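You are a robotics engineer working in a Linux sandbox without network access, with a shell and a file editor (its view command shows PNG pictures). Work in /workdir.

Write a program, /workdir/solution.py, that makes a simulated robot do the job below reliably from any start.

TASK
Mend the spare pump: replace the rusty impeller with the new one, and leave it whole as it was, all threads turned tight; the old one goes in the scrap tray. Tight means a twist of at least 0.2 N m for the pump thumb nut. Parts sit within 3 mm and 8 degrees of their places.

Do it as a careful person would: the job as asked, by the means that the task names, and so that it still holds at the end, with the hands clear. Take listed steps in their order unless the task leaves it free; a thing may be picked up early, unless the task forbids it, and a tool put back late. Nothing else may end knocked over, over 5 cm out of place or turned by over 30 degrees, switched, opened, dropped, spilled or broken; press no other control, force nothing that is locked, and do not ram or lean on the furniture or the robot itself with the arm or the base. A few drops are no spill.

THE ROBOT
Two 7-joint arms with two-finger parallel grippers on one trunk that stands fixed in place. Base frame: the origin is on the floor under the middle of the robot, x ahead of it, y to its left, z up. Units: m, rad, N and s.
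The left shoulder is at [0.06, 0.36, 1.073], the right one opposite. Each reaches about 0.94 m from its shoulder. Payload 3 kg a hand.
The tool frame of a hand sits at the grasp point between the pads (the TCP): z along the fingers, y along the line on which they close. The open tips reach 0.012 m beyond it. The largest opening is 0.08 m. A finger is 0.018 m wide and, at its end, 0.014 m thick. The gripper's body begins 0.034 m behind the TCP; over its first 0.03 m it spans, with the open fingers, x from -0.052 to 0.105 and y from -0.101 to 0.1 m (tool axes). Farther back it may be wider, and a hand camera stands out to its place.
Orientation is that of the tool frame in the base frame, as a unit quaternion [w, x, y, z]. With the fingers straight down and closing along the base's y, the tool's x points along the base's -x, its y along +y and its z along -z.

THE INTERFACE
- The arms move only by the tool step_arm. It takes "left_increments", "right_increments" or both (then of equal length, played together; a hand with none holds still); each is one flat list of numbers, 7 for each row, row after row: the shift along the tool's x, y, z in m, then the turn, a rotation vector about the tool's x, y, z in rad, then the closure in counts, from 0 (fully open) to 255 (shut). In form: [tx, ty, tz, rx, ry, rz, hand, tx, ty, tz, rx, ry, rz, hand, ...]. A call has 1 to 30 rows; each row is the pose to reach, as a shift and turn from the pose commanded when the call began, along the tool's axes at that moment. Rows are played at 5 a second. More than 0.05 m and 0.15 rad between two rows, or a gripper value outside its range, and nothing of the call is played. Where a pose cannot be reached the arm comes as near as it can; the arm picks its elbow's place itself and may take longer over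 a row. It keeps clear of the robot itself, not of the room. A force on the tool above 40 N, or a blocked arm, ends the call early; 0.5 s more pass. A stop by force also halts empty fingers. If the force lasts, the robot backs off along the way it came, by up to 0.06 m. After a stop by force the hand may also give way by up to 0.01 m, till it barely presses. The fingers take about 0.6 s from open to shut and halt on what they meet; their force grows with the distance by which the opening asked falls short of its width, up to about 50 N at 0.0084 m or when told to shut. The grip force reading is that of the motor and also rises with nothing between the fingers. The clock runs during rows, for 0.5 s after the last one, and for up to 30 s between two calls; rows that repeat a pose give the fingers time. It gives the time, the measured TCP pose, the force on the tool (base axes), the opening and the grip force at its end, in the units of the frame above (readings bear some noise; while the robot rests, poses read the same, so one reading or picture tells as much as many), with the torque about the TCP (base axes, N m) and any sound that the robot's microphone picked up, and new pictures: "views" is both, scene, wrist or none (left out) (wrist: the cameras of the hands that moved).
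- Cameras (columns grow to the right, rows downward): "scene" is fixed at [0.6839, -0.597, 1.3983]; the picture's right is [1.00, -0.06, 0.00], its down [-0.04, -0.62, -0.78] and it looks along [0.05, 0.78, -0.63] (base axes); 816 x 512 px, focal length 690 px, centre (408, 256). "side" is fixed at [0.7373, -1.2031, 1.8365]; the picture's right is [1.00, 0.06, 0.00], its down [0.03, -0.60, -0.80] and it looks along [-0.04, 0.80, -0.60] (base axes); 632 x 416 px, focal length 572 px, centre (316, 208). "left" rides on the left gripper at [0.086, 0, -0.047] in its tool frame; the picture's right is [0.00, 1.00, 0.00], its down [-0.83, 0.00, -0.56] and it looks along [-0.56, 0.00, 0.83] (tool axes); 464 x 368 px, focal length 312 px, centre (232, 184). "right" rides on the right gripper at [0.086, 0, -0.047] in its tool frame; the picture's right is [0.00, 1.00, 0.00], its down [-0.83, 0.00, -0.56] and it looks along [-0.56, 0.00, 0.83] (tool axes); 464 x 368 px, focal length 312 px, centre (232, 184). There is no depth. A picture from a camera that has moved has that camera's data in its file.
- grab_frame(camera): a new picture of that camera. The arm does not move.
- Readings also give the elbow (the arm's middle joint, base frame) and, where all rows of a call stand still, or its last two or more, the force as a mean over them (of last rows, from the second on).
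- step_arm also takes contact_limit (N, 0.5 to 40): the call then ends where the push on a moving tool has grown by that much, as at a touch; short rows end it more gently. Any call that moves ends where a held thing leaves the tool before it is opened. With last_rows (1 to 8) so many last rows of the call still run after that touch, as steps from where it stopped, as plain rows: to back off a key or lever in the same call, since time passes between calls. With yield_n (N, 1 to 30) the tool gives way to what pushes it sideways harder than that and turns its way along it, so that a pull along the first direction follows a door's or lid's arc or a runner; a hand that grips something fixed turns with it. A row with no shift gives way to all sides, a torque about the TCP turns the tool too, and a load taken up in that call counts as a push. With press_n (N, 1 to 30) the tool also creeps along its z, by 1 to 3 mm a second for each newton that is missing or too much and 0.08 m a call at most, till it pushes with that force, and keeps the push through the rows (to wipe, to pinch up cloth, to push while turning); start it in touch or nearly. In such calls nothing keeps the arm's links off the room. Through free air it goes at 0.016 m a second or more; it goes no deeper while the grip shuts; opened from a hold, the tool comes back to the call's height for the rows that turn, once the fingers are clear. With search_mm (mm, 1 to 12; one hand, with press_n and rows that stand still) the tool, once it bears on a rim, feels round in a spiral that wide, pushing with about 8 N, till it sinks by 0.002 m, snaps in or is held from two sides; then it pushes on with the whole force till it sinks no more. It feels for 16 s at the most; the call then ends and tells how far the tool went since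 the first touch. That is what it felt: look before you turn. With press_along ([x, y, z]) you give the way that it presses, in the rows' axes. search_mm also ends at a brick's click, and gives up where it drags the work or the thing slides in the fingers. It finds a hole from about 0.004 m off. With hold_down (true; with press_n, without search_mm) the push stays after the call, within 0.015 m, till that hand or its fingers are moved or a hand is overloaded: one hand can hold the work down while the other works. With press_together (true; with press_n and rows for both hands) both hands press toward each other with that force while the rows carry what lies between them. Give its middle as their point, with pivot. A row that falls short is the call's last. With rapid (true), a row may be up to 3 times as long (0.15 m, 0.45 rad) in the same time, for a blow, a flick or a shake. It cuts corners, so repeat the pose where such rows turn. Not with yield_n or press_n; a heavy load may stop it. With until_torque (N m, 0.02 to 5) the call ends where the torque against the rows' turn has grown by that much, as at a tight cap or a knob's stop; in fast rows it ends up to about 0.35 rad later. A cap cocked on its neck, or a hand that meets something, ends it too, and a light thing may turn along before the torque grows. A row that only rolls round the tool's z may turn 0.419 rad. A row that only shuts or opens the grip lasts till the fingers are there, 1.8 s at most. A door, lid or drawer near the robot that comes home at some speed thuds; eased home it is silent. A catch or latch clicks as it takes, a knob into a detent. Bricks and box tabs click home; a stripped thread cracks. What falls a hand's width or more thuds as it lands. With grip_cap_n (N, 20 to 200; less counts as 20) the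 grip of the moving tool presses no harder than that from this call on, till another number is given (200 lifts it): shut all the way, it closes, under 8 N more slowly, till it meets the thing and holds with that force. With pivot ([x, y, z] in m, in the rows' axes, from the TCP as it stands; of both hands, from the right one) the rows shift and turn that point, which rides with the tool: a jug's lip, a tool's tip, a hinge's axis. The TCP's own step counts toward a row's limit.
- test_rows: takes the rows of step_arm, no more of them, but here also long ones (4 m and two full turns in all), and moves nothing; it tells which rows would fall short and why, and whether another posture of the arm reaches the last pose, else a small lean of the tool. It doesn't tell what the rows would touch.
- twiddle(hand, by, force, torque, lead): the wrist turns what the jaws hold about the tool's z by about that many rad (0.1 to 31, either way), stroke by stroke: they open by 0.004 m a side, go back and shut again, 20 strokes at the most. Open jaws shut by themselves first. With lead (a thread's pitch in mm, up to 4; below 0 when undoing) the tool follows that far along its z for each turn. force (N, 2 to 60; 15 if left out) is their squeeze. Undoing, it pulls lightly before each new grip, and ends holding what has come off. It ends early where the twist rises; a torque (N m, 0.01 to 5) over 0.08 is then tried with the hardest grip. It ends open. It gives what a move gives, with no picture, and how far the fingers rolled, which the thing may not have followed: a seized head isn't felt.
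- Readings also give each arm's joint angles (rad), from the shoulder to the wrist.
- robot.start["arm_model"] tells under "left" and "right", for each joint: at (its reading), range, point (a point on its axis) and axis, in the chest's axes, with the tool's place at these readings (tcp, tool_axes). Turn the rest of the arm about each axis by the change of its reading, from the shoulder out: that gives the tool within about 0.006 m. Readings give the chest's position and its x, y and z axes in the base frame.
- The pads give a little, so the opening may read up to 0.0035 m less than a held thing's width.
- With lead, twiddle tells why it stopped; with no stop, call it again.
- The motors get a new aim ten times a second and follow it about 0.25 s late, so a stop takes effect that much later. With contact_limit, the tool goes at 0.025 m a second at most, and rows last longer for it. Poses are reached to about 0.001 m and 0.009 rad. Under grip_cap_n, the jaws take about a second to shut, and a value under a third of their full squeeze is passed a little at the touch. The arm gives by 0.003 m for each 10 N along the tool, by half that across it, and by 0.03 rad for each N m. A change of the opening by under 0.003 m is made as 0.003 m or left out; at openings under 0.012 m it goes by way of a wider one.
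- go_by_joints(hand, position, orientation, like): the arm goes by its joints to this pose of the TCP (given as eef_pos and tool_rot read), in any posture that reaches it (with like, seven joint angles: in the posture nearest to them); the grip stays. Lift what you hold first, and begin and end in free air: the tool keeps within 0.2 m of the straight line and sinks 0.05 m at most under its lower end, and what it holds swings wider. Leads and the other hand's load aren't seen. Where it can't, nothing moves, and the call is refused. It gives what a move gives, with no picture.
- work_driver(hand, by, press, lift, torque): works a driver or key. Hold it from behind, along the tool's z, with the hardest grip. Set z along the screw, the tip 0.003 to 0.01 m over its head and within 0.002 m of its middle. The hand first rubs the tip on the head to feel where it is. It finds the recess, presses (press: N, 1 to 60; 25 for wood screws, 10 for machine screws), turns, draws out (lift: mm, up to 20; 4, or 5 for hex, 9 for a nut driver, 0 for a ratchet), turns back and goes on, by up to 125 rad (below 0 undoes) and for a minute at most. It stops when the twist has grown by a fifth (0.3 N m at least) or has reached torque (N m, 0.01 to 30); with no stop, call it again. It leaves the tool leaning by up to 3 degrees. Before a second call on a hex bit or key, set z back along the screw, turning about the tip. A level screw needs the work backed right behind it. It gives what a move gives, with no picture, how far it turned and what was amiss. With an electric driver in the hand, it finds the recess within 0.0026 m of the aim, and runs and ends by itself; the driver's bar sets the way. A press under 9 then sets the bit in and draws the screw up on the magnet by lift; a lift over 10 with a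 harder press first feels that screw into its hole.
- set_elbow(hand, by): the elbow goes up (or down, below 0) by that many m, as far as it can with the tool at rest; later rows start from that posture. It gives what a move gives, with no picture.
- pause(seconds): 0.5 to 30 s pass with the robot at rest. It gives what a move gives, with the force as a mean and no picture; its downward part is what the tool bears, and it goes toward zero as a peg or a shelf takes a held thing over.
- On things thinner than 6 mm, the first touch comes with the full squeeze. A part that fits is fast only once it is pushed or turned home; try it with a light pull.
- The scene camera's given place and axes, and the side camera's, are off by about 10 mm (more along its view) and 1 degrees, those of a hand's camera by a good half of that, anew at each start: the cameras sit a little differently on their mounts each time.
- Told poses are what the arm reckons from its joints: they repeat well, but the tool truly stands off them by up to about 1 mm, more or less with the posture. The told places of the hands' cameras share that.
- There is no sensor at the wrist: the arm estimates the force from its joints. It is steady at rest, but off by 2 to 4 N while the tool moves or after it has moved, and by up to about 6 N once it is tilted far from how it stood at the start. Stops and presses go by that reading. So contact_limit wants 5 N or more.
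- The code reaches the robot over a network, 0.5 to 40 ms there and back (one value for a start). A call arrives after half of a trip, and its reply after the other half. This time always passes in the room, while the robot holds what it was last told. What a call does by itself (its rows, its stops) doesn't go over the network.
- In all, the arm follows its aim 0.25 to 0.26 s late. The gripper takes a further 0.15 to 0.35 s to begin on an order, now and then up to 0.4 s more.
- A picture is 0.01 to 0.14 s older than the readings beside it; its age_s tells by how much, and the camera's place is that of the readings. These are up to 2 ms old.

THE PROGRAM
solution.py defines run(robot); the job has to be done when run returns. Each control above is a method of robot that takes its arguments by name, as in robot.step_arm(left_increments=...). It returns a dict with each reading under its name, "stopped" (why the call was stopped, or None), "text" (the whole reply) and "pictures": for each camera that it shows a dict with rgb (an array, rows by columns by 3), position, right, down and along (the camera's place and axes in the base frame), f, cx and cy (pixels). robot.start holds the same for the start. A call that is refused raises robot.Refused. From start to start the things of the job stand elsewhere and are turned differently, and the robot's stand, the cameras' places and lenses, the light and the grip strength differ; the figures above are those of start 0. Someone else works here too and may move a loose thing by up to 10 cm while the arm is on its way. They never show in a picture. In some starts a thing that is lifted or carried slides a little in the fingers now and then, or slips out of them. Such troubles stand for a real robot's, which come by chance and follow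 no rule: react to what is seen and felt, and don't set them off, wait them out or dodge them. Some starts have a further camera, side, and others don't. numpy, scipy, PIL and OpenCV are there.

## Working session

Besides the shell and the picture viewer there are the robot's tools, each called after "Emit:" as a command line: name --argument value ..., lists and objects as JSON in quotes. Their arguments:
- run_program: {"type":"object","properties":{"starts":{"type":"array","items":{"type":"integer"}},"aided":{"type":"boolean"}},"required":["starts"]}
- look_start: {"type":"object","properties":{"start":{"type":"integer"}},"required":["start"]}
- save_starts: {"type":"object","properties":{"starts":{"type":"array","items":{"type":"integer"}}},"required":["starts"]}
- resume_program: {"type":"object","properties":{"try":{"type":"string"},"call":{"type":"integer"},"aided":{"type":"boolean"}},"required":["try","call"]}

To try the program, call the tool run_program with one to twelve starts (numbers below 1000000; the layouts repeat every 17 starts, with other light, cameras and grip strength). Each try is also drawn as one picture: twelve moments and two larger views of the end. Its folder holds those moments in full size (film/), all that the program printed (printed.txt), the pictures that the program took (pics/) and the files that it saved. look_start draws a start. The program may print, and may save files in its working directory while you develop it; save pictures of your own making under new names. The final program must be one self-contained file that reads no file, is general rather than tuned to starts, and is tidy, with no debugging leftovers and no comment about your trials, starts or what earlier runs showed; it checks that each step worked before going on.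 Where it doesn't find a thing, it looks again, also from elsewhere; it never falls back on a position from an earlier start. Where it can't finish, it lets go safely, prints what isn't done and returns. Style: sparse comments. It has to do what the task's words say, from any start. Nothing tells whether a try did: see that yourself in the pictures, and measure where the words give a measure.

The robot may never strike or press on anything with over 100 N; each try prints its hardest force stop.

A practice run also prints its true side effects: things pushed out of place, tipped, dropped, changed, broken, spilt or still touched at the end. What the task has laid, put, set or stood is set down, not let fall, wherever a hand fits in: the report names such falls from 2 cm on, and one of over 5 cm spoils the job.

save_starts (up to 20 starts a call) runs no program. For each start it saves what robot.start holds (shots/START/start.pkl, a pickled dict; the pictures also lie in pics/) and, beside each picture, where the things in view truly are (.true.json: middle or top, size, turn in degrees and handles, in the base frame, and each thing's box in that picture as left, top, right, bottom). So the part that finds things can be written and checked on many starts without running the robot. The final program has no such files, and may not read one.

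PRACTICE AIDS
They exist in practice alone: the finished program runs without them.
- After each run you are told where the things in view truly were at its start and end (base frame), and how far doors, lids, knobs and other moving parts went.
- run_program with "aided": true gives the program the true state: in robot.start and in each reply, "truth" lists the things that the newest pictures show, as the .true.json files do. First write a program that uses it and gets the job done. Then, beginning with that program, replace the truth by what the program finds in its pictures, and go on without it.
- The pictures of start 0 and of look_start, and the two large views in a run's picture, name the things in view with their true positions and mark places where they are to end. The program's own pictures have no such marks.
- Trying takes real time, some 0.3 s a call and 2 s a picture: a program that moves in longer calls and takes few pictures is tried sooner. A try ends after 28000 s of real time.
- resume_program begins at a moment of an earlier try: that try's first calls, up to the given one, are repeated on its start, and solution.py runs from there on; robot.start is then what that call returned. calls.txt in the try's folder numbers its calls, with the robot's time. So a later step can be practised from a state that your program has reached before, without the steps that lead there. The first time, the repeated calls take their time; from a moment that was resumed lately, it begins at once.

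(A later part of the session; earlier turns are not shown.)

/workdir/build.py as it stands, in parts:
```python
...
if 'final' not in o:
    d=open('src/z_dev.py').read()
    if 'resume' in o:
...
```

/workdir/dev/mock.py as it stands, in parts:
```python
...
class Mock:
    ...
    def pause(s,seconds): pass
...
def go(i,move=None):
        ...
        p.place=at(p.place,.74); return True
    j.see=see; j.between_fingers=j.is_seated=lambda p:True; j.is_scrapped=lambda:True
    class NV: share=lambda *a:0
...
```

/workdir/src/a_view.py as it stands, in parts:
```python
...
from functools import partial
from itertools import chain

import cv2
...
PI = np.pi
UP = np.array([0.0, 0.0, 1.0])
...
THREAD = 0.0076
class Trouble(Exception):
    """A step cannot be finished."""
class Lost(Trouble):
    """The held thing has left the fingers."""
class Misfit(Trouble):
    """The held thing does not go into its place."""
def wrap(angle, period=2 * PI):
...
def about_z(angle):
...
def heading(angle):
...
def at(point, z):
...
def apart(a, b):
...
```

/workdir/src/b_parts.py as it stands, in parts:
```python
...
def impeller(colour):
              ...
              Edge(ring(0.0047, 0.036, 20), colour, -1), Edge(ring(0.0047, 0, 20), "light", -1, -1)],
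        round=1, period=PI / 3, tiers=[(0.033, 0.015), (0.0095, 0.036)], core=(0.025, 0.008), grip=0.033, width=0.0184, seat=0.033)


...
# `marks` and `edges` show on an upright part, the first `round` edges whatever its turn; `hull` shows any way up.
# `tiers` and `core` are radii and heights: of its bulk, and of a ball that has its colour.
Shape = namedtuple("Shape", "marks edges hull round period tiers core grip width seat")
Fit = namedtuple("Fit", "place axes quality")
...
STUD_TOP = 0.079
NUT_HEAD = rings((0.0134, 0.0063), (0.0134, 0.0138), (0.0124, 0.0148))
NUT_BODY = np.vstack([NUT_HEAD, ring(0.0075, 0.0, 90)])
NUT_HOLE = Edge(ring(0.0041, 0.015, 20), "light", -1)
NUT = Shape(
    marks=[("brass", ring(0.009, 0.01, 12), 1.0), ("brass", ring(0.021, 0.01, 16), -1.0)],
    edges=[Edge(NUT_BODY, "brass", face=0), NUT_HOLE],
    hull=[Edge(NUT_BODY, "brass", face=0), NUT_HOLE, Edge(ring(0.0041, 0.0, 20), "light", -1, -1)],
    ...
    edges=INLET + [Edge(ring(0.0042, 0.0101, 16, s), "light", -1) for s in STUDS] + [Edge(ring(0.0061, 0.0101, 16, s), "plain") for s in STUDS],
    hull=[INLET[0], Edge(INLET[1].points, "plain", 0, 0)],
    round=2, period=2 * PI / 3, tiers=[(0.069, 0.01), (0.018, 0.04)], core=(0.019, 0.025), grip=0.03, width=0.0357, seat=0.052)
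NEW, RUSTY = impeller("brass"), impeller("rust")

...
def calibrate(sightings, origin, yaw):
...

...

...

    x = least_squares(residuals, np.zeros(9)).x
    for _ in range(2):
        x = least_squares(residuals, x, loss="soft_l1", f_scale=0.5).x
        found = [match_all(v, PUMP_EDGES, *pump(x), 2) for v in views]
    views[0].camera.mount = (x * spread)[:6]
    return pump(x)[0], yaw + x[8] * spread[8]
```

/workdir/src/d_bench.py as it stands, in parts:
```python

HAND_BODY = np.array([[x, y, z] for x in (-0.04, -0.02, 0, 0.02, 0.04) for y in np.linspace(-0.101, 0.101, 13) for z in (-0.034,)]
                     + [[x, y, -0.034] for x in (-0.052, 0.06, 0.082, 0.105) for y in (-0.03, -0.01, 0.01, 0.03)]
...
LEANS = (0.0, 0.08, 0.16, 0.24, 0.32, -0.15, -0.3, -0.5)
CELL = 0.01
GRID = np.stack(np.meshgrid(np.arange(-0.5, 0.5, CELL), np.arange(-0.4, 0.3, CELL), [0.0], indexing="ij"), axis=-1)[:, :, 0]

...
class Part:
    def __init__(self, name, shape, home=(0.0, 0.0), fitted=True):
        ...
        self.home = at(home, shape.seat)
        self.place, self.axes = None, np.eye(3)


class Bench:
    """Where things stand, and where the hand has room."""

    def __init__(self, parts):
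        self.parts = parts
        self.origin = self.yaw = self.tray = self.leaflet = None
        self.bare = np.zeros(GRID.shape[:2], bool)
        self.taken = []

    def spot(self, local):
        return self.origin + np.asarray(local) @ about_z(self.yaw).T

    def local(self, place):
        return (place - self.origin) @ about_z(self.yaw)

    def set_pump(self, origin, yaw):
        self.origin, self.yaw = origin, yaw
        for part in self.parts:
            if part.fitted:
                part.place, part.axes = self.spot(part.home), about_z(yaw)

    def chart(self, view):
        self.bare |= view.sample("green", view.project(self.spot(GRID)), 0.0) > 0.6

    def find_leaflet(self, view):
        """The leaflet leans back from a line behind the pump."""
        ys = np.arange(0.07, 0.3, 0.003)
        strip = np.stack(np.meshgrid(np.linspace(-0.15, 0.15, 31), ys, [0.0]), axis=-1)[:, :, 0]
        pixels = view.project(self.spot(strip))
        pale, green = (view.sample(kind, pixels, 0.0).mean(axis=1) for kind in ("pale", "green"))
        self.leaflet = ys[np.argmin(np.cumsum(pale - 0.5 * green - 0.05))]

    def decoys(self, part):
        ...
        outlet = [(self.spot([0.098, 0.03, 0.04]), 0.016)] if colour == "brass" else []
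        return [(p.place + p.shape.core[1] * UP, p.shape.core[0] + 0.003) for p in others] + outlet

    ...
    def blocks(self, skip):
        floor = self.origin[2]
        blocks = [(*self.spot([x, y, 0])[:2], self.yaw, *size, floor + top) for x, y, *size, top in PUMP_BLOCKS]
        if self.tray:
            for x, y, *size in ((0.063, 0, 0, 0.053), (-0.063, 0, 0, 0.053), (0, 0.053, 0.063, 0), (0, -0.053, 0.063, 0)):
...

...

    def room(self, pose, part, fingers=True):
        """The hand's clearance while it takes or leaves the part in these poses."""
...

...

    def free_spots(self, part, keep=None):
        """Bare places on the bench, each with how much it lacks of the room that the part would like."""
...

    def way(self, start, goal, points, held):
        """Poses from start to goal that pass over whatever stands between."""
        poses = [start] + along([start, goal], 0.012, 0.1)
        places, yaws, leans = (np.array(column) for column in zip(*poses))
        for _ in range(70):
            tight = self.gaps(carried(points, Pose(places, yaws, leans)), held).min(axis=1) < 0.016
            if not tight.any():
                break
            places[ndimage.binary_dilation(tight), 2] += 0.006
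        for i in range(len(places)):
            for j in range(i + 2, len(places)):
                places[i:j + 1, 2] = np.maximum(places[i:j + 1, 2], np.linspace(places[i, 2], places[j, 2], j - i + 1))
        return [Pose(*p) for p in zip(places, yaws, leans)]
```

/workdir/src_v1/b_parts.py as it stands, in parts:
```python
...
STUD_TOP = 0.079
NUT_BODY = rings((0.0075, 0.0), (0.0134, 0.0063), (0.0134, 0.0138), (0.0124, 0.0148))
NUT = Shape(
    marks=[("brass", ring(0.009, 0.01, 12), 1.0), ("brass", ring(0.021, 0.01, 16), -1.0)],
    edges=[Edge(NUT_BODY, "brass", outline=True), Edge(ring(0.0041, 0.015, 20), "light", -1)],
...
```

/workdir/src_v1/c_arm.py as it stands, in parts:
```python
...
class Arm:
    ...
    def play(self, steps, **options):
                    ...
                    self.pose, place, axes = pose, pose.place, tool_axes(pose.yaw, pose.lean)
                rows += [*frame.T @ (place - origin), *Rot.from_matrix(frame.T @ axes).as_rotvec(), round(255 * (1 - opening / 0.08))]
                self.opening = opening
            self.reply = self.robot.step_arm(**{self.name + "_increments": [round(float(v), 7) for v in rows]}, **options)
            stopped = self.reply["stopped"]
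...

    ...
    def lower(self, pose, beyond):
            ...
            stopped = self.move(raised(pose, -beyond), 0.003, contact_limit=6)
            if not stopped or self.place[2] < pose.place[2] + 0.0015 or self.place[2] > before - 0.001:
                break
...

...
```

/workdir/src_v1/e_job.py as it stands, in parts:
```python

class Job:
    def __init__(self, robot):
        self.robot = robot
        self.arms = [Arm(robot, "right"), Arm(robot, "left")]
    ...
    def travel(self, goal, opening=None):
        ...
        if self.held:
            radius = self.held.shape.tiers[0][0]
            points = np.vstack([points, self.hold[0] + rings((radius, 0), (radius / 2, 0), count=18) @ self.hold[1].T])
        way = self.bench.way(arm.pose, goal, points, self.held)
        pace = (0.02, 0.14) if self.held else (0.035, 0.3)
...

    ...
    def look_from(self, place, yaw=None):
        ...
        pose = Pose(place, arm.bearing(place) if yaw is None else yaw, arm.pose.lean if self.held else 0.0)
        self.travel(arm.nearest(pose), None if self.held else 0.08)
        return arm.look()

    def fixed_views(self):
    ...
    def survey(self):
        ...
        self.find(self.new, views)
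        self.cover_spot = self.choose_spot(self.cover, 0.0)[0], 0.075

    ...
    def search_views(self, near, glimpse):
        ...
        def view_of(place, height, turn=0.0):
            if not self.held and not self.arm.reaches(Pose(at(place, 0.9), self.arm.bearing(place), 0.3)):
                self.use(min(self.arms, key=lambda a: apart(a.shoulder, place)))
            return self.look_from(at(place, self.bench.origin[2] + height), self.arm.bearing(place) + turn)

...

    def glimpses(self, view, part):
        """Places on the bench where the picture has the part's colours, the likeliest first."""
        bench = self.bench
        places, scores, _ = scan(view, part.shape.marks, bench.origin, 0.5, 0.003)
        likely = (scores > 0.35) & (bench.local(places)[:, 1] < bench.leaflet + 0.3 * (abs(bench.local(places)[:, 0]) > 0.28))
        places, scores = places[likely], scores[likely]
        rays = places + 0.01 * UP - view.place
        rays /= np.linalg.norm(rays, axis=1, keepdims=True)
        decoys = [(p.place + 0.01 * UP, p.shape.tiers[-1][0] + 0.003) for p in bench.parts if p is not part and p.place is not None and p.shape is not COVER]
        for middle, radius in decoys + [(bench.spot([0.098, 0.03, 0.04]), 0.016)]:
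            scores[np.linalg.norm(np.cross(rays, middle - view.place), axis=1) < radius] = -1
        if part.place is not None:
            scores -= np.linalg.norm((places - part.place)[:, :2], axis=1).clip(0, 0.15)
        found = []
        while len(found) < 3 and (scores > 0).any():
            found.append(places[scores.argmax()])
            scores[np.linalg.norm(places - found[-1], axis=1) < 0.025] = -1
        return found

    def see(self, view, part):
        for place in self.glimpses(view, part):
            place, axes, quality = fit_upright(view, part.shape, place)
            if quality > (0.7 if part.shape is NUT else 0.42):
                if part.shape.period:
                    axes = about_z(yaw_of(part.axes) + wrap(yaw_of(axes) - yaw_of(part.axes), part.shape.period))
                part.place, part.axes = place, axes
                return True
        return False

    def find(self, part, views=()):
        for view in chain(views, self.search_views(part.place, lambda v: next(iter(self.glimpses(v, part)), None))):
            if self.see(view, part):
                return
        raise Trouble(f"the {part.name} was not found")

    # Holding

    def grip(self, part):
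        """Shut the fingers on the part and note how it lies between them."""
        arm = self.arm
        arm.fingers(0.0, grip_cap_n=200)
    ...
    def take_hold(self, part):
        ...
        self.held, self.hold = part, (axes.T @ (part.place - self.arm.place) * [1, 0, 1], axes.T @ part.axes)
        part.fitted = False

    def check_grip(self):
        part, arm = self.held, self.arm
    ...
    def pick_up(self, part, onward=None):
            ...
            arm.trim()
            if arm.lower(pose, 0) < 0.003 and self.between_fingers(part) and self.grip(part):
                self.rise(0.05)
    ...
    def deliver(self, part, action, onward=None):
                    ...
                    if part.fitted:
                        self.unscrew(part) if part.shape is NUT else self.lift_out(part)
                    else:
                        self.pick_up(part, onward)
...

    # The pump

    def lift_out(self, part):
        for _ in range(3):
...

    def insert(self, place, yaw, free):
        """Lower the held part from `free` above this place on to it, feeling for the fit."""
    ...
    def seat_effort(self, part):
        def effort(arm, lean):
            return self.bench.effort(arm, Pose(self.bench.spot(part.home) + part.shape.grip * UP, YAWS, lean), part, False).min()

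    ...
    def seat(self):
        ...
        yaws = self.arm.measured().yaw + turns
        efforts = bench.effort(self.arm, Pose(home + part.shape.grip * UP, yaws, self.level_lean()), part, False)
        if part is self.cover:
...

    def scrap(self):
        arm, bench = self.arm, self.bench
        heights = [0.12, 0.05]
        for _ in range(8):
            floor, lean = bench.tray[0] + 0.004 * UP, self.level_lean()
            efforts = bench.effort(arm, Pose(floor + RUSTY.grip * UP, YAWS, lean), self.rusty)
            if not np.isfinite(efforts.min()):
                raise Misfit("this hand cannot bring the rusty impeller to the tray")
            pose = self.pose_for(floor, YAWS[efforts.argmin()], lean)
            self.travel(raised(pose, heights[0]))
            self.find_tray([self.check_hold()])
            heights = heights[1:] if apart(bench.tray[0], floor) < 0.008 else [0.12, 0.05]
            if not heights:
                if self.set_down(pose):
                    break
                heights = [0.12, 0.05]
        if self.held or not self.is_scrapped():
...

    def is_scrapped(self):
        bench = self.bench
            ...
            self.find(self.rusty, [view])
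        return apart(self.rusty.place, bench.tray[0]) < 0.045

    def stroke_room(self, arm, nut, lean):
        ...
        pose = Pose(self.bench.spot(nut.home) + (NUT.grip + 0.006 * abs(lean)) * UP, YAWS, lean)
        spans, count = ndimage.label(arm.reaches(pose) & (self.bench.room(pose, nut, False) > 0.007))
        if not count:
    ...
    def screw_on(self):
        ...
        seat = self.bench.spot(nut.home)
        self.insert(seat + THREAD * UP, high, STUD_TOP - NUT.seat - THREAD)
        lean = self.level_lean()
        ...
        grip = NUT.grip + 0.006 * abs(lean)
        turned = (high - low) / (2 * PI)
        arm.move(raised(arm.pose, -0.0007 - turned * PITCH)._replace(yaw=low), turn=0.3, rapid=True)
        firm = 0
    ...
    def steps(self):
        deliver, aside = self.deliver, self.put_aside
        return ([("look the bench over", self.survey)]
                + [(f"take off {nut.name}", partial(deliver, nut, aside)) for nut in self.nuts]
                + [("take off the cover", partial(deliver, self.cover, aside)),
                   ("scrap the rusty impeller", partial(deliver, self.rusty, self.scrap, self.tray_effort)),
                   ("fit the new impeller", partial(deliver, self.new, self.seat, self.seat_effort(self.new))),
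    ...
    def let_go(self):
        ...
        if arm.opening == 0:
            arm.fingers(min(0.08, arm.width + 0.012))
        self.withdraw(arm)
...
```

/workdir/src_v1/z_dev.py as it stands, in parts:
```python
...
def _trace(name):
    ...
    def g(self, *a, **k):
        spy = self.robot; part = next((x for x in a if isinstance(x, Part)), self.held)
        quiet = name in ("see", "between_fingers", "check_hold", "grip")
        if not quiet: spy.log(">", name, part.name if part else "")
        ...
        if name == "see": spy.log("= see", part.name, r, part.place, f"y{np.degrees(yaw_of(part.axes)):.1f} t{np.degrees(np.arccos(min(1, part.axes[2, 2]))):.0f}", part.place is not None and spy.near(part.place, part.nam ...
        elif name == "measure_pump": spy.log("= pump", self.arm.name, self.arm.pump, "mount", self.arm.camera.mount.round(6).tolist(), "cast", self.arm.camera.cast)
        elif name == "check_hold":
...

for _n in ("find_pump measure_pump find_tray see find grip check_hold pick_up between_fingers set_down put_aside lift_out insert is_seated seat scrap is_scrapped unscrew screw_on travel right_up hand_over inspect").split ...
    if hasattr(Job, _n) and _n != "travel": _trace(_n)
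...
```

```bash
cd /workdir && python3 - <<'E'
def sub(s,a,b,new):
    i=s.index(a); j=s.index(b,i); return s[:i]+new+s[j:]
def rep(s,a,b):
    assert a in s,a
    return s.replace(a,b)
p='src/b_parts.py'; s=open(p).read()
s=rep(s,'''        round=1, period=PI / 3, tiers=[(0.033, 0.015), (0.0095, 0.036)], core=(0.025, 0.008), grip=0.033, width=0.0184, seat=0.033)''',
'''        round=1, period=PI / 3, sure=0.43, bulk=rings((0.033, 0), (0.016, 0), (0.033, 0.003), (0.031, 0.014), (0.009, 0.036), count=24),
        tiers=[(0.033, 0.015), (0.0095, 0.036)], core=(0.025, 0.008), grip=0.033, width=0.0184, seat=0.033)''')
s=rep(s,'''# `tiers` and `core` are radii and heights: of its bulk, and of a ball that has its colour.
Shape = namedtuple("Shape", "marks edges hull round period tiers core grip width seat")''','''# A fit counts from quality `sure` on. `tiers` and `core` are radii and heights: of the bulk, and of a ball of its colour.
Shape = namedtuple("Shape", "marks edges hull round period sure bulk tiers core grip width seat")''')
s=rep(s,'''NUT_HEAD = rings((0.0134, 0.0063), (0.0134, 0.0138), (0.0124, 0.0148))
NUT_BODY = np.vstack([NUT_HEAD, ring(0.0075, 0.0, 90)])
NUT_HOLE = Edge(ring(0.0041, 0.015, 20), "light", -1)
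''','''NUT_BODY = rings((0.0075, 0.0), (0.0134, 0.0063), (0.0134, 0.0138), (0.0124, 0.0148))
NUT_EDGES = [Edge(NUT_BODY, "brass", face=0), Edge(ring(0.0041, 0.015, 20), "light", -1)]
''')
s=sub(s,'''    edges=[Edge(NUT_BODY''','''INLET =''','''    edges=NUT_EDGES, hull=NUT_EDGES + [Edge(ring(0.0041, 0.0, 20), "light", -1, -1)],
    round=2, period=None, sure=0.64, bulk=NUT_BODY[::4],
    tiers=[(0.0135, 0.015)], core=(0.012, 0.0105), grip=0.0155, width=0.026, seat=0.062)
''')
s=sub(s,'''    hull=[INLET[0]''','''NEW, RUSTY''','''    hull=[INLET[0], Edge(INLET[1].points, "plain", 0, 0), Edge(ring(0.0118, 0.01), "light", -1, -1)],
    round=2, period=2 * PI / 3, sure=0.62, bulk=rings((0.069, 0), (0.05, 0), (0.032, 0), (0.014, 0), count=30),
    tiers=[(0.069, 0.01), (0.018, 0.04)], core=(0.019, 0.025), grip=0.03, width=0.0357, seat=0.052)
''')
open(p,'w').write(s)

p='src/d_bench.py'; s=open(p).read()
s=sub(s,'HAND_BODY =','YAWS =','''HAND_BODY = np.vstack([[[x, y, -0.034] for x in (-0.04, -0.02, 0, 0.02, 0.04) for y in np.linspace(-0.101, 0.101, 13)],
                       [[x, y, z] for x, z in ((-0.052, -0.034), (0.058, -0.034), (0.075, -0.035), (0.098, -0.051), (0.12, -0.085))
                        for y in (-0.03, -0.01, 0.01, 0.03)],
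                       rectangle(-0.04, 0.04, -0.101, 0.101, -0.075, 7), rings((0.06, -0.11), (0.1, -0.17), (0.1, -0.24), count=16)])
''')
s=rep(s,'CELL = 0.01\n','STEEP_LEANS = (-1.0, -0.85, -0.7, -0.5, -0.25, 0.0, 0.25, 0.45, 0.61, 0.75)\nWORK_SPAN = 0.42\nCELL = 0.01\n')
s=rep(s,'''        self.place, self.axes = None, np.eye(3)
''','''        self.place, self.axes = None, np.eye(3)

    @property
    def askew(self):
        return tilt_of(self.axes) > 0.14

    @property
    def middle(self):
        return self.place + self.shape.core[1] * self.axes[:, 2]

    @property
    def foot(self):
        return self.place[2] + (self.shape.bulk @ self.axes[2]).min()

    def note(self, found):
        """Take over a fit, in the one of its like-looking turns that is nearest to the turn known."""
        axes = found.axes if tilt_of(found.axes) > 0.07 else about_z(yaw_of(found.axes))
        turn = yaw_of(axes.T @ self.axes)
        self.place, self.axes = found.place, axes @ about_z(turn - wrap(turn, self.shape.period or PI))

    def grasp(self, yaws, lean, lift=0.0):
        """The poses in which fingers fit on the part, how far each is from square on it, and the widths that they meet."""
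        axes, axis = tool_axes(yaws, lean), self.axes[:, 2]
        skew, widths = abs(axes[..., 1] @ axis), np.full(np.shape(yaws), self.shape.width)
        if self.shape is NUT:
            tips = 0.012 * np.cos(lean) + 0.009 * abs(np.sin(lean)) + (0.0012 if self.askew else 0.0035)
            place = at(self.middle, max(self.middle[2], self.foot + tips + lift * (axis[2] > -0.5)))
            skew, widths = np.minimum(skew, np.sqrt(abs(1 - skew ** 2))), np.where(skew > 0.7, 0.015, widths)
        elif axis[2] > 0:
            place = self.place + (self.shape.grip + 0.003 * min(1.0, 2 * abs(lean))) * axis
        else:
            place, widths = self.place + 0.002 * axis - 0.004 * axes[..., 2], widths * 0 + 2 * self.shape.tiers[0][0]
        return Pose(place + 0 * axes[..., 2], yaws, lean), skew, widths
''')
s=rep(s,"return [(p.place + p.shape.core[1] * UP, p.shape.core[0] + 0.003)","return [(p.middle, p.shape.core[0] + 0.003)")
s=rep(s,'''        blocks = [(*self.spot([x, y, 0])[:2], self.yaw, *size, floor + top) for x, y, *size, top in PUMP_BLOCKS]
''','''        beyond = [(side * (WORK_SPAN + 0.5), 0, 0.5, 0.3, 0, 0.1) for side in (1, -1)]
        blocks = [(*self.spot([x, y, 0])[:2], self.yaw, *size, floor + top) for x, y, *size, top in PUMP_BLOCKS + beyond]
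''')
s=sub(s,'    def room(self','    def free_spots','''    def room(self, pose, part, width=None):
        """The hand's clearance while it takes or leaves the part in these poses; with a width, that of its fingers too."""
        body = carried(HAND_BODY, pose)
        room = self.gaps(body, part).min(axis=-1)
        if width:
            fingers = carried(finger_points(width + 0.012), pose)
            room = np.minimum(room, 0.003 + self.gaps(fingers, part, 0.008).min(axis=-1)) * (self.gaps(fingers, part).min(axis=-1) > 0.0005)
        return room * (body[..., 2].min(axis=-1) > self.origin[2] + 0.0003)

    def effort(self, arm, pose, part, width=None):
        room = self.room(pose, part, width)
        effort = 0.1 * abs(pose.yaw - arm.bearing(pose.place)) + 40 * (0.02 - room).clip(0) + (0.3 if part.askew else 2) * abs(pose.lean)
        return np.where(arm.reaches(pose) & (room > 0.004), effort + 0.1 * ~arm.reaches(pose, 0.01), np.inf)

''')
s=s[:s.index('    def way(self')]+'''    def way(self, start, goal, points, held):
        """Poses from start to goal that pass over whatever stands between; a held thing is kept low."""
        poses = [start] + along([start, goal], 0.012, 0.1)
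        places, yaws, leans = (np.array(column) for column in zip(*poses))
        heights = places[:, 2]
        if held:
            heights[1:-1] = heights.min()
        for _ in range(120):
            swept = carried(points, Pose(places, yaws, leans))
            tight = (self.gaps(swept, held).min(axis=1) < (0.011 if held else 0.016)) | (swept[..., 2].min(axis=1) < self.origin[2] + 0.011)
            if not tight.any():
                break
            heights[ndimage.binary_dilation(tight)] += 0.004
        heights[:] = np.minimum(np.maximum.accumulate(heights), np.maximum.accumulate(heights[::-1])[::-1])
        for i, j in combinations(range(0 if held else len(heights)), 2):
            heights[i:j + 1] = np.maximum(heights[i:j + 1], np.linspace(heights[i], heights[j], j - i + 1))
        return [Pose(*p) for p in zip(places, yaws, leans)]
'''
open(p,'w').write(s)

p='src/a_view.py'; s=open(p).read()
s=rep(s,"import chain\n","import chain, combinations, product\n")
open(p,'w').write(s)

p='src/e_job.py'; s=open(p).read()
s=rep(s,'''            radius = self.held.shape.tiers[0][0]
            points = np.vstack([points, self.hold[0] + rings((radius, 0), (radius / 2, 0), count=18) @ self.hold[1].T])
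''','''            points = np.vstack([points, self.load()])
''')
s=rep(s,'''        self.travel(arm.nearest(pose), None if self.held else 0.08)
        return arm.look()
''','''        for _ in range(2):
            pose = arm.nearest(pose)
            pose = self.bench.way(pose, pose, np.vstack([HAND_BODY, finger_points(0.08)]), self.held)[-1]
        self.travel(pose, None if self.held else 0.08)
        return arm.look()

    def come_near(self, place):
        if not self.held and not self.arm.reaches(Pose(at(place, self.bench.origin[2] + 0.16), self.arm.bearing(place), 0.15)):
            self.use(min(self.arms, key=lambda a: abs(apart(a.shoulder, place) - 0.5)))
''')
s=rep(s,'''            if not self.held and not self.arm.reaches(Pose(at(place, 0.9), self.arm.bearing(place), 0.3)):
                self.use(min(self.arms, key=lambda a: apart(a.shoulder, place)))
''','''            self.come_near(place)
''')
s=rep(s,"self.choose_spot(self.cover, 0.0)[0]","self.choose_spot(self.cover, COVER.grip, 0.0)[0]")
s=sub(s,'    def glimpses(self','    # The pump','''    def glimpses(self, view, part):
        """Places on the bench where the picture has the part's colours, the likeliest first."""
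        bench = self.bench
        places, scores, _ = scan(view, part.shape.marks, bench.origin, 0.5, 0.003)
        x, y, _ = bench.local(places).T
        likely = (scores > 0.35) & (abs(x) < WORK_SPAN) & (y < bench.leaflet + 0.3 * (abs(x) > 0.28))
        places, scores = places[likely], scores[likely]
        rays = places + 0.01 * UP - view.place
        rays /= np.linalg.norm(rays, axis=1, keepdims=True)
        for middle, radius in bench.decoys(part):
            scores[np.linalg.norm(np.cross(rays, middle - view.place), axis=1) < radius] = 0
        if part.place is not None:
            scores -= np.linalg.norm((places - part.place)[:, :2], axis=1).clip(0, 0.15)
        return peaks(places, scores, 0.025, 3)

    def see(self, view, part):
        """Whether the picture shows the part upright on the bench; notes where."""
        for place in self.glimpses(view, part):
            found = fit_upright(view, part.shape, place)
            if found.quality > (0.7 if part.shape is NUT else 0.45):
                part.note(found)
                return True
        return False

    def circle(self, part, place):
        """Look at a place from four sides, and fit the part there whichever way up it lies."""
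        self.come_near(place)
        arm, bench, shape = self.arm, self.bench, part.shape
        yaws = arm.bearing(place) + arm.side * np.array([1.4, 0, -1.4, -2.8])
        over = at(place, bench.origin[2] + 0.112 + shape.tiers[-1][1])
        views = [self.look_from(over - 0.035 * heading(yaw), yaw) for yaw in sorted(yaws, reverse=bool(arm.pose.yaw > yaws.mean()))]
        fits = [fit_any_way_up(views, shape, middle) for middle in bench.lumps(views, part, place)]
        return best_fit([Fit(None, None, 0.0)] + [f for f in fits if all(np.linalg.norm(f.place + shape.core[1] * f.axes[:, 2] - middle) > 0.7 * radius
                                                                         for middle, radius in bench.decoys(part))])

    def find(self, part, views=()):
        if any(self.see(view, part) for view in views):
            return
        if part.place is not None:
            part.place = at(part.middle, self.bench.origin[2])
        for _ in range(2):
            views = self.search_views(part.place, lambda v: next(iter(self.glimpses(v, part)), None))
            tried = []
            for place in chain([part.place], (place for view in views for place in self.glimpses(view, part))):
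                while place is not None and len(tried) < 12 and all(apart(place, other) > 0.03 for other in tried):
                    tried.append(place)
                    found = self.circle(part, place)
                    if found.quality > part.shape.sure:
                        return part.note(found)
                    place = found.place if found.quality > 0.65 * part.shape.sure else None
        raise Trouble(f"the {part.name} was not found")

    def is_there(self, view, part):
        edges = part.shape.hull if part.askew else part.shape.edges
        found = fit([view], edges, part.place, part.axes, (0.002, 0.002, 0.0005, 0, 0, 0.05 if part.shape.period else 0))
        return found.quality > 0.22 and apart(found.place, part.place) < 0.003

    # Holding

    def grip(self, part, width):
        """Shut the fingers on the part and note how it lies between them."""
        arm = self.arm
        arm.fingers(0.0, grip_cap_n=200)
        if abs(arm.width - width) > 0.0035:
            arm.fingers(max(arm.width, width) + 0.012)
            return False
        self.take_hold(part)
        return True

    def take_hold(self, part):
        arm = self.arm
        axes = arm.axes.T @ part.axes
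        if abs(axes[1, 2]) < 0.7:
            axes = Rot.from_rotvec(np.cross(axes[:, 2], axes[:, 2] * [1, 0, 1])).as_matrix() @ axes
        self.held, self.hold = part, Hold(arm.axes.T @ (part.place - arm.place) * [1, 0, 1], axes, arm.width)
        part.fitted = False

    def load(self):
        return self.hold.place + self.held.shape.bulk @ self.hold.axes.T

    def check_grip(self):
        part, arm = self.held, self.arm
        if part:
            part.place, part.axes = arm.place + arm.axes @ self.hold.place, arm.axes @ self.hold.axes
            if arm.width < self.hold.width - 0.005 or "left the tool" in (arm.reply["stopped"] or ""):
                arm.play([(None, 0.0)] * 5)
                if abs(arm.width - self.hold.width) < 0.005:
                    raise Misfit(f"the {part.name} has shifted in the fingers")
                self.held = None
                arm.fingers(self.hold.width + 0.012)
                raise Lost(f"the {part.name} slipped from the fingers")

    def check_hold(self):
        """Look whether the held part has slid in the fingers."""
        part, arm = self.held, self.arm
        self.check_grip()
        view, edges = arm.look(), part.shape.edges
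        frame = about_z(arm.pose.yaw)
        spin = 0.1 if part.shape.period else 0
        still = fit([view], edges, part.place, part.axes, (0.0003, 0.0005, 0.0003, 0, 0.01, spin / 10), (4, 2), frame)
        slid = best_fit(fit([view], edges, part.place + frame @ [x, 0, z], part.axes, (0.003, 0.0005, 0.003, 0, 0.1, spin), (12, 6, 3, 2), frame)
                        for x, z in ((0, 0), (0.004, 0), (-0.004, 0), (0, -0.004), (0, -0.008)))
        moved = np.linalg.norm(slid.place - part.place) > 0.0025 or Rot.from_matrix(slid.axes @ part.axes.T).magnitude() > 0.07
        if moved and slid.quality > max(0.3, still.quality + 0.1):
            part.place, part.axes = slid.place, slid.axes
            self.take_hold(part)
        return view

    def release(self):
        self.check_grip()
        part, self.held = self.held, None
        if part.askew:
            self.arm.play([(None, self.hold.width + 0.005)] * 8)
        self.arm.fingers(self.hold.width + 0.012)
        self.rise(0.05, 0.015)

    def pose_for(self, place, yaw, lean):
        """The hand's pose that puts the held part at this place."""
        return Pose(place - tool_axes(yaw, lean) @ self.hold.place, yaw, lean)

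    def level_lean(self):
        """The hand's lean at which the held part is upright."""
        axis = self.hold.axes[:, 2]
        return np.arctan2(-axis[0], -axis[2]) if abs(axis[1]) < 0.7 else 0.0

    def plan_grasp(self, part, onward=None, arms=None):
        """The easiest arm, pose and width to take the part, counting the effort of what is to follow."""
        options = []
        for arm, lean, lift in product(arms or self.arms, STEEP_LEANS if part.askew else LEANS, (0.0, 0.006) if part.shape is NUT else (0.0,)):
            poses, skew, widths = part.grasp(YAWS, lean, lift)
            efforts = self.bench.effort(arm, poses, part, None if part.fitted else widths.max()) + 4 * skew + 50 * lift
            efforts[(skew > 0.2) | (widths > 0.07)] = np.inf
            if part.askew:
                axis = part.axes[:, 2] @ tool_axes(YAWS, lean)
                level = np.arctan2(-axis[:, 0], -axis[:, 2])
                efforts += np.where(abs(axis[:, 1]) < 0.7, 0.5 * abs(level) + 3 * abs(level - np.clip(level, -0.85, 0.61)), 10)
            elif onward and np.isfinite(efforts.min()):
                efforts += min(onward(arm, lean), 50)
            if part.shape is COVER:
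                efforts += 0.3 * abs(wrap(YAWS - yaw_of(part.axes) - PI / 2))
            k = efforts.argmin()
            options.append((efforts[k] + 0.3 * (arm is not self.arm), arm, Pose(poses.place[k], YAWS[k], lean), widths[k]))
        effort, *grasp = min(options, key=lambda option: option[0])
        if not np.isfinite(effort):
            raise Trouble(f"no hand can get at the {part.name}")
        return grasp

    def pick_up(self, part, onward=None):
        for _ in range(10):
            arm, pose, width = self.plan_grasp(part, onward)
            self.use(arm)
            expected, askew = part.place, part.askew
            self.travel(raised(pose, 0.05), width + 0.012)
            view = arm.look()
            flat = tilt_of(part.axes) < 0.07 and part.place[2] < self.bench.origin[2] + 0.003
            if not (flat and self.see(view, part) or self.is_there(view, part)):
                self.find(part)
                continue
            if np.linalg.norm(part.place - expected) > 0.003:
                continue
            pose = pose._replace(place=pose.place + part.place - expected)
            arm.move(raised(pose, 0.035), 0.01)
            arm.trim()
            if arm.lower(pose, 0) < 0.003 and (askew or self.is_there(arm.look(), part)) and self.grip(part, width):
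                high = part.foot - self.bench.origin[2]
                self.rise(max(0.015, (STUD_TOP + 0.005 - high) * (high > 0.02)), 0.005)
                if askew:
                    raise Misfit(f"the {part.name} has to be stood upright first")
                return
            self.rise(0.05, 0.015)
            self.find(part, [arm.look()] * flat)
        raise Trouble(f"the {part.name} could not be picked up")

    def choose_spot(self, part, height, lean):
        arm, bench = self.arm, self.bench
        places, lack = bench.free_spots(part, self.cover_spot if self.cover.fitted and part is not self.cover else None)
        costs = 60 * lack + sum(k * np.linalg.norm((places - to)[:, :2], axis=1) for k, to in ((1.5, bench.spot(part.home)), (2.5, part.place)))
        grips = places + height * UP
        costs[~arm.reaches(Pose(grips, arm.bearing(grips), lean * (abs(lean) < 0.35)), 0.015)] = np.inf
        best = np.inf, None, None
        for k in np.argsort(costs):
            if costs[k] >= best[0]:
                break
            efforts = bench.effort(arm, Pose(grips[k], YAWS, lean), part, self.hold.width if self.held else part.shape.width)
            efforts += costs[k] + 0.25 * bool(self.held) * abs(YAWS - arm.pose.yaw)
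            if efforts.min() < best[0]:
                best = efforts.min(), places[k], YAWS[efforts.argmin()]
        if best[1] is None:
            raise Trouble(f"there is no room on the bench for the {part.name}")
        return best[1:]

    def landing(self):
        """The hand's height and lean that put the held part on the bench as nearly upright as the hand allows."""
        for lean in np.linspace(np.clip(self.level_lean(), -1.0, 0.8), 0, 80):
            down = -tool_axes(0.0, lean)[2]
            height = max((self.load() @ down).max(), (finger_points(0.0) @ down).max())
            if height > (HAND_BODY @ down).max() + 0.001:
                break
        return height, lean

    def set_down(self, pose):
        if self.arm.pose.place[2] > pose.place[2] + 0.03:
            self.arm.move(raised(pose, 0.025), 0.01)
            self.check_grip()
        above = self.arm.lower(pose, 0.008)
        self.check_grip()
        if above > 0.011:
            self.rise(0.03)
            return False
        self.release()
        return True

    def put_aside(self):
        part = self.held
        for _ in range(5):
            hold, (height, lean) = self.hold, self.landing()
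            spot, yaw = self.choose_spot(part, height, lean)
            pose = Pose(spot + height * UP, yaw, lean)
            self.travel(raised(pose, 0.022))
            if not part.askew:
                self.check_hold()
            if self.hold is hold:
                if self.set_down(pose):
                    return self.find(part, [self.arm.look()] * (not part.askew))
                self.bench.taken.append((spot, 0.03))
        raise Trouble(f"the {part.name} could not be set down")

    def fetch(self, part, onward):
        if not part.fitted:
            self.pick_up(part, onward)
        elif part.shape is NUT:
            self.unscrew(part)
        else:
            self.lift_out(part, onward)

    def deliver(self, part, action=None, onward=None):
        """Do something with the part, or just stand it on the bench, fetching it again if it slips or will not fit."""
        aside = False
        for _ in range(16):
            try:
                if not self.held:
                    aside = False
                    self.fetch(part, onward)
                if action and not aside:
                    return action()
                self.put_aside()
            except Misfit:
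                aside = True
            except Lost:
                self.find(part)
            if not (action or self.held or part.askew or part.foot > self.bench.origin[2] + 0.004):
                return
        raise Trouble(f"the {part.name} could not be put in its place")

''')
s=sub(s,'    def lift_out(self','    def insert(self','''    def lift_out(self, part, onward=None):
        arm = self.plan_grasp(part, onward)[0]
        self.use(arm)
        for _ in range(3):
            _, pose, width = self.plan_grasp(part, onward, [arm])
            self.travel(raised(pose, 0.035), width + 0.012)
            if arm.lower(pose, 0) < 0.003 and self.grip(part, width):
                return self.rise(STUD_TOP - part.shape.seat + 0.005, 0.004)
            self.rise(0.05, 0.015)
        raise Trouble(f"the {part.name} could not be gripped")

''')
s=rep(s,"YAWS, lean), part, False).min()","YAWS, lean), part).min()")
s=rep(s,"self.level_lean()), part, False)","self.level_lean()), part)")
s=rep(s,"room(pose, nut, False)","room(pose, nut)")
s=rep(s,'''            self.lift_out(part)
            raise Misfit(f"the {part.name} does not sit right")''','''            part.fitted = False
            self.find(part)
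            raise Misfit(f"the {part.name} does not sit right")''')
s=sub(s,'    def scrap(self','    def is_scrapped','''    def scrap(self):
        arm, bench = self.arm, self.bench
        for _ in range(6):
            floor, lean = bench.tray[0] + 0.004 * UP, self.level_lean()
            efforts = bench.effort(arm, Pose(floor + RUSTY.grip * UP, YAWS, lean), self.rusty) + 0.25 * abs(YAWS - arm.pose.yaw)
            if not np.isfinite(efforts.min()):
                raise Misfit("this hand cannot bring the rusty impeller to the tray")
            pose = self.pose_for(floor, YAWS[efforts.argmin()], lean)
            self.travel(raised(pose, 0.05))
            self.find_tray([self.check_hold()])
            if apart(bench.tray[0], floor) < 0.008 and apart(arm.pose.place, pose.place) < 0.001 and self.set_down(pose):
                break
        if self.held or not self.is_scrapped():
            raise Misfit("the rusty impeller is not in the tray")

''')
s=rep(s,'''        return apart(self.rusty.place, bench.tray[0]) < 0.045
''','''        return apart(self.rusty.middle, bench.tray[0]) < 0.045 and self.rusty.foot < bench.origin[2] + 0.01

    def scrap_rusty(self):
        try:
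            self.deliver(self.rusty, self.scrap, self.tray_effort)
        except Trouble:
            if self.held or self.rusty.fitted or not self.is_scrapped():
                raise
''')
s=rep(s,"partial(deliver, self.rusty, self.scrap, self.tray_effort)","self.scrap_rusty")
s=rep(s,"        deliver, aside = self.deliver, self.put_aside\n","        deliver = self.deliver\n")
s=rep(s,", aside))","))")
s=rep(s,'''        self.insert(seat + THREAD * UP, high, STUD_TOP''','''        self.insert(seat + THREAD * UP, min(max(arm.pose.yaw, low + 0.7), high), STUD_TOP''')
s=rep(s,'''        turned = (high - low) / (2 * PI)
        arm.move(raised(arm.pose, -0.0007''','''        turned = (arm.pose.yaw - low) / (2 * PI)
        arm.move(raised(arm.pose, -0.0007''')
s=rep(s,"\n\nclass Job:",'\n\nHold = namedtuple("Hold", "place axes width")\n\n\nclass Job:')
s=rep(s,"arm.fingers(min(0.08, arm.width + 0.012))","arm.fingers(arm.width + 0.012)")
open(p,'w').write(s)
p='src/c_arm.py'; s=open(p).read()
s=rep(s,"round(255 * (1 - opening / 0.08))]","round(255 * max(0, 1 - opening / 0.08))]")
s=rep(s,"if not stopped or self.place[2] <","if \"force\" not in (stopped or \"\") or self.place[2] <")
open(p,'w').write(s)

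p='src/z_dev.py'; s=open(p).read()
s=s.replace("between_fingers","is_there").replace("right_up hand_over inspect","circle")
s=rep(s,'''        elif name == "measure_pump"''','''        elif name == "circle": spy.log("= circle", round(r.quality, 2), r.place, r.quality and f"t{np.degrees(tilt_of(r.axes)):.0f} " + spy.near(r.place + (r.axes[:, 2] - UP) * part.shape.tiers[-1][1] / 2, part.name.replace("thumb ", "").split()[0]))
        elif name == "measure_pump"''')
s=rep(s,'"check_hold", "grip")','"check_hold", "grip", "circle")')
open(p,'w').write(s)
p='dev/mock.py'; s=open(p).read()
s=s.replace("j.between_fingers=j.is_seated=lambda p:True","j.is_there=j.is_seated=lambda *p:True")
open(p,'w').write(s)
E
python3 dev/mock.py 2>&1 | cut -c1-150 | tail -18
```

```text
0|546s 219c 28p lf0.178|l0.00 292 (-0.15,-0.13)|l0.00 292 (-0.20,-0.09)|l0.00 292 (-0.16,0.12)|l0.00 0 (-0.00,-0.15)|l|r|r|l|l|l
1|540s 216c 28p lf0.160|r0.00 292 (0.17,-0.09)|r0.00 292 (-0.23,-0.09)|r0.00 292 (0.14,-0.15)|r-0.00 0 (0.01,-0.15)|r|r|r|r|r|r
2|538s 216c 28p lf0.157|r-0.00 292 (0.17,-0.09)|r-0.00 292 (-0.21,-0.10)|r-0.00 292 (0.20,0.02)|r0.00 0 (-0.09,-0.15)|r|r|r|r|r|r
3|552s 234c 28p lf0.118|r-0.00 292 (0.21,-0.06)|r-0.00 292 (-0.14,-0.14)|r0.08 180 (0.18,0.00)|r0.00 0 (-0.01,-0.14)|r|r|r|r0.08|r|r
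4|538s 216c 28p lf0.136|r-0.00 292 (0.17,-0.09)|r-0.00 292 (-0.24,-0.10)|r-0.00 292 (0.19,0.01)|r0.00 0 (0.01,-0.15)|r|r|r|r|r|r
5|616s 304c 28p lf0.103|r0.00 292 (0.20,-0.06)|r0.00 292 (-0.14,-0.13)|r0.08 75 (-0.04,-0.14)|r-0.00 0 (0.10,-0.14)|l|r|r|r0.08|r|r
6|585s 286c 28p lf0.109|r0.00 292 (0.21,-0.07)|r0.00 292 (-0.19,-0.09)|r0.08 90 (0.16,-0.03)|r0.00 0 (0.10,-0.14)|r|r|r|r|r|r
7|541s 216c 28p lf0.130|r0.00 292 (0.14,-0.14)|r0.00 292 (-0.14,-0.14)|r0.00 292 (-0.21,-0.09)|r-0.00 0 (-0.01,-0.15)|r|r|r|r|r|r
8|578s 278c 28p lf0.112|r-0.00 292 (-0.13,-0.14)|r-0.00 292 (-0.21,-0.10)|r0.00 90 (-0.06,-0.14)|r0.00 0 (0.10,-0.14)|r|r0.08|r|r|r|r
9|619s 324c 28p lf0.133|r0.00 292 (0.21,-0.13)|r0.00 292 (-0.21,-0.10)|r0.16 60 (-0.28,-0.09)|r-0.00 0 (-0.07,-0.15)|r|r|r|r0.16|r|r
10|574s 278c 28p lf0.112|r0.00 292 (0.15,-0.12)|r0.00 292 (-0.12,-0.14)|r-0.00 90 (-0.18,-0.10)|r-0.00 0 (-0.01,-0.15)|r|r|r|r|r|r
11|605s 306c 28p lf0.106|l0.00 292 (-0.10,-0.11)|l0.00 292 (-0.17,-0.11)|l0.00 68 (-0.23,-0.09)|l0.00 0 (0.00,-0.15)|l|r|r|r|r|r
12|538s 216c 28p lf0.127|r-0.00 292 (0.17,-0.09)|r-0.00 292 (-0.14,-0.13)|r-0.00 292 (0.20,0.02)|r0.00 0 (-0.01,-0.14)|r|r|r|r|r|r
13|541s 216c 28p lf0.139|r0.00 292 (0.16,-0.11)|r0.00 292 (-0.12,-0.13)|r0.00 292 (-0.21,-0.08)|r0.00 0 (-0.01,-0.15)|r|r|r|r|r|r
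14|634s 368c 28p lf0.103|r0.00 292 (0.17,-0.10)|r0.00 292 (-0.16,-0.13)|r0.16 45 (-0.21,-0.09)|r0.00 0 (-0.03,-0.15)|r|r|r|r0.16|r|r
15|615s 324c 28p lf0.097|r0.00 292 (0.21,-0.06)|r0.00 292 (-0.12,-0.14)|r0.00 60 (-0.05,-0.14)|r0.00 0 (0.10,-0.14)|r|r|r|r|r|r
16|541s 216c 28p lf0.148|r0.00 292 (0.15,-0.12)|r0.00 292 (-0.14,-0.13)|r0.00 292 (-0.21,-0.09)|r-0.00 0 (-0.01,-0.15)|r|r|r|r|r|r
120.72322750091553
```

```bash
cd /workdir && cat > exp/recover.py <<'E'

def _EXPERIMENT(job, k):
    spy, bench = job.robot, job.bench
    if k == 1: job.rng = np.random.default_rng(int(bench.origin[0] * 1e7)); job.gone = []
    if k == 1 and _REACH:
        rng, arm, out = job.rng, job.arm, []
        job.look_from(bench.spot([0, -0.1, 0.2]))
        for _ in range(60):
            p = bench.spot([rng.uniform(-.25, .25), rng.uniform(-.2, .1), 0.016])
            pose = Pose(p, arm.bearing(p) + arm.side * rng.uniform(-3.5, 1.95), rng.choice([-1, -.85, -.85, -.5, .61, .75]))
            o, f = arm.ordered; rows = []
            for q in along([arm.pose, pose], 0.1, 0.4): rows += [*f.T @ (q.place - o), *Rot.from_matrix(f.T @ tool_axes(q.yaw, q.lean)).as_rotvec(), 0]
            try: t = spy.r.test_rows(**{arm.name + "_increments": [float(x) for x in rows]})["text"]
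            except spy.Refused as e: t = "REF " + str(e)
            out.append((arm.name, tuple(pose), len(rows) // 7, t))
        _pk.dump(out, open("reach.pkl", "wb"))
    if k not in (1, 2, 3, 4, 5, 6): return
    rng = job.rng
    part = bench.parts[k - 1]; key = ["nut", "nut", "nut", "cover", "rusty", "new"][k - 1]
    for lean, h, d in _PLAN(key, rng):
        try:
            job.fetch(part, None)
            arm = job.arm
            p = at(bench.spot(part.home) + d * heading(bench.yaw + rng.uniform(-PI - 0.2, 0.2)), bench.origin[2] + h)
            if h < 0.03: p = job.choose_spot(part, 0.02, 0.0)[0] + h * UP
            pose = arm.nearest(job.pose_for(p, arm.bearing(p) - arm.side * rng.uniform(1, 2.5), lean))
            pose = bench.way(pose, pose, np.vstack([HAND_BODY, finger_points(0.05), job.load()]), part)[-1]
            job.travel(pose)
            job.held = None
            arm.fingers(part.shape.width + 0.012); spy.pause(seconds=1.0)
        except Lost: print("SLIP", end=" ")
        n0, t0 = spy.n, spy.last["time_s"]; spy.log("#### drop", key)
        job.look_from(at(part.place, bench.origin[2] + 0.33))
        T = [t for t in spy.truth if key in t["name"] and all(np.linalg.norm(np.array(t["centre"]) - q.middle) > 0.007 for q in job.nuts if q is not part and q.place is not None)]
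        t = min(T, key=lambda t: apart(t["centre"], part.place), default=None)
        print(f"\n{n0}", key, t and ((bench.local(np.array(t["centre"])) * 1000).round().astype(int).tolist(), t["tilt"]), end=" ")
        try:
            if t and t["centre"][2] < 0.7: raise Trouble("floor")
            job.find(part)
            if part.askew or part.foot > bench.origin[2] + 0.004: job.deliver(part)
            print("ok", round(spy.last["time_s"] - t0), end=" ")
        except Trouble as e:
            print("FAIL", e, end=" ")
            if key != "nut" or job.held: raise SystemExit
            job.gone.append(part); part.place = None
            return
_deliver = Job.deliver
Job.deliver = lambda self, part, *a: None if part in self.gone else _deliver(self, part, *a)
_REACH = True
def _PLAN(key, rng):
    u = rng.uniform
    if key == "nut": return [(0, 0.05, u(0.02, 0.06)), (-0.75, 0.02, 0.1), (-u(0.2, 0.6), 0.06, u(0.04, 0.07))]
    if key == "cover": return [(0, 0.05, u(0.01, 0.09)) for _ in range(2)]
    return [(0, 0.05, u(0.01, 0.08)) for _ in range(2)]
E
python3 build.py exp=exp/recover.py
```

```text
1524 lines
```

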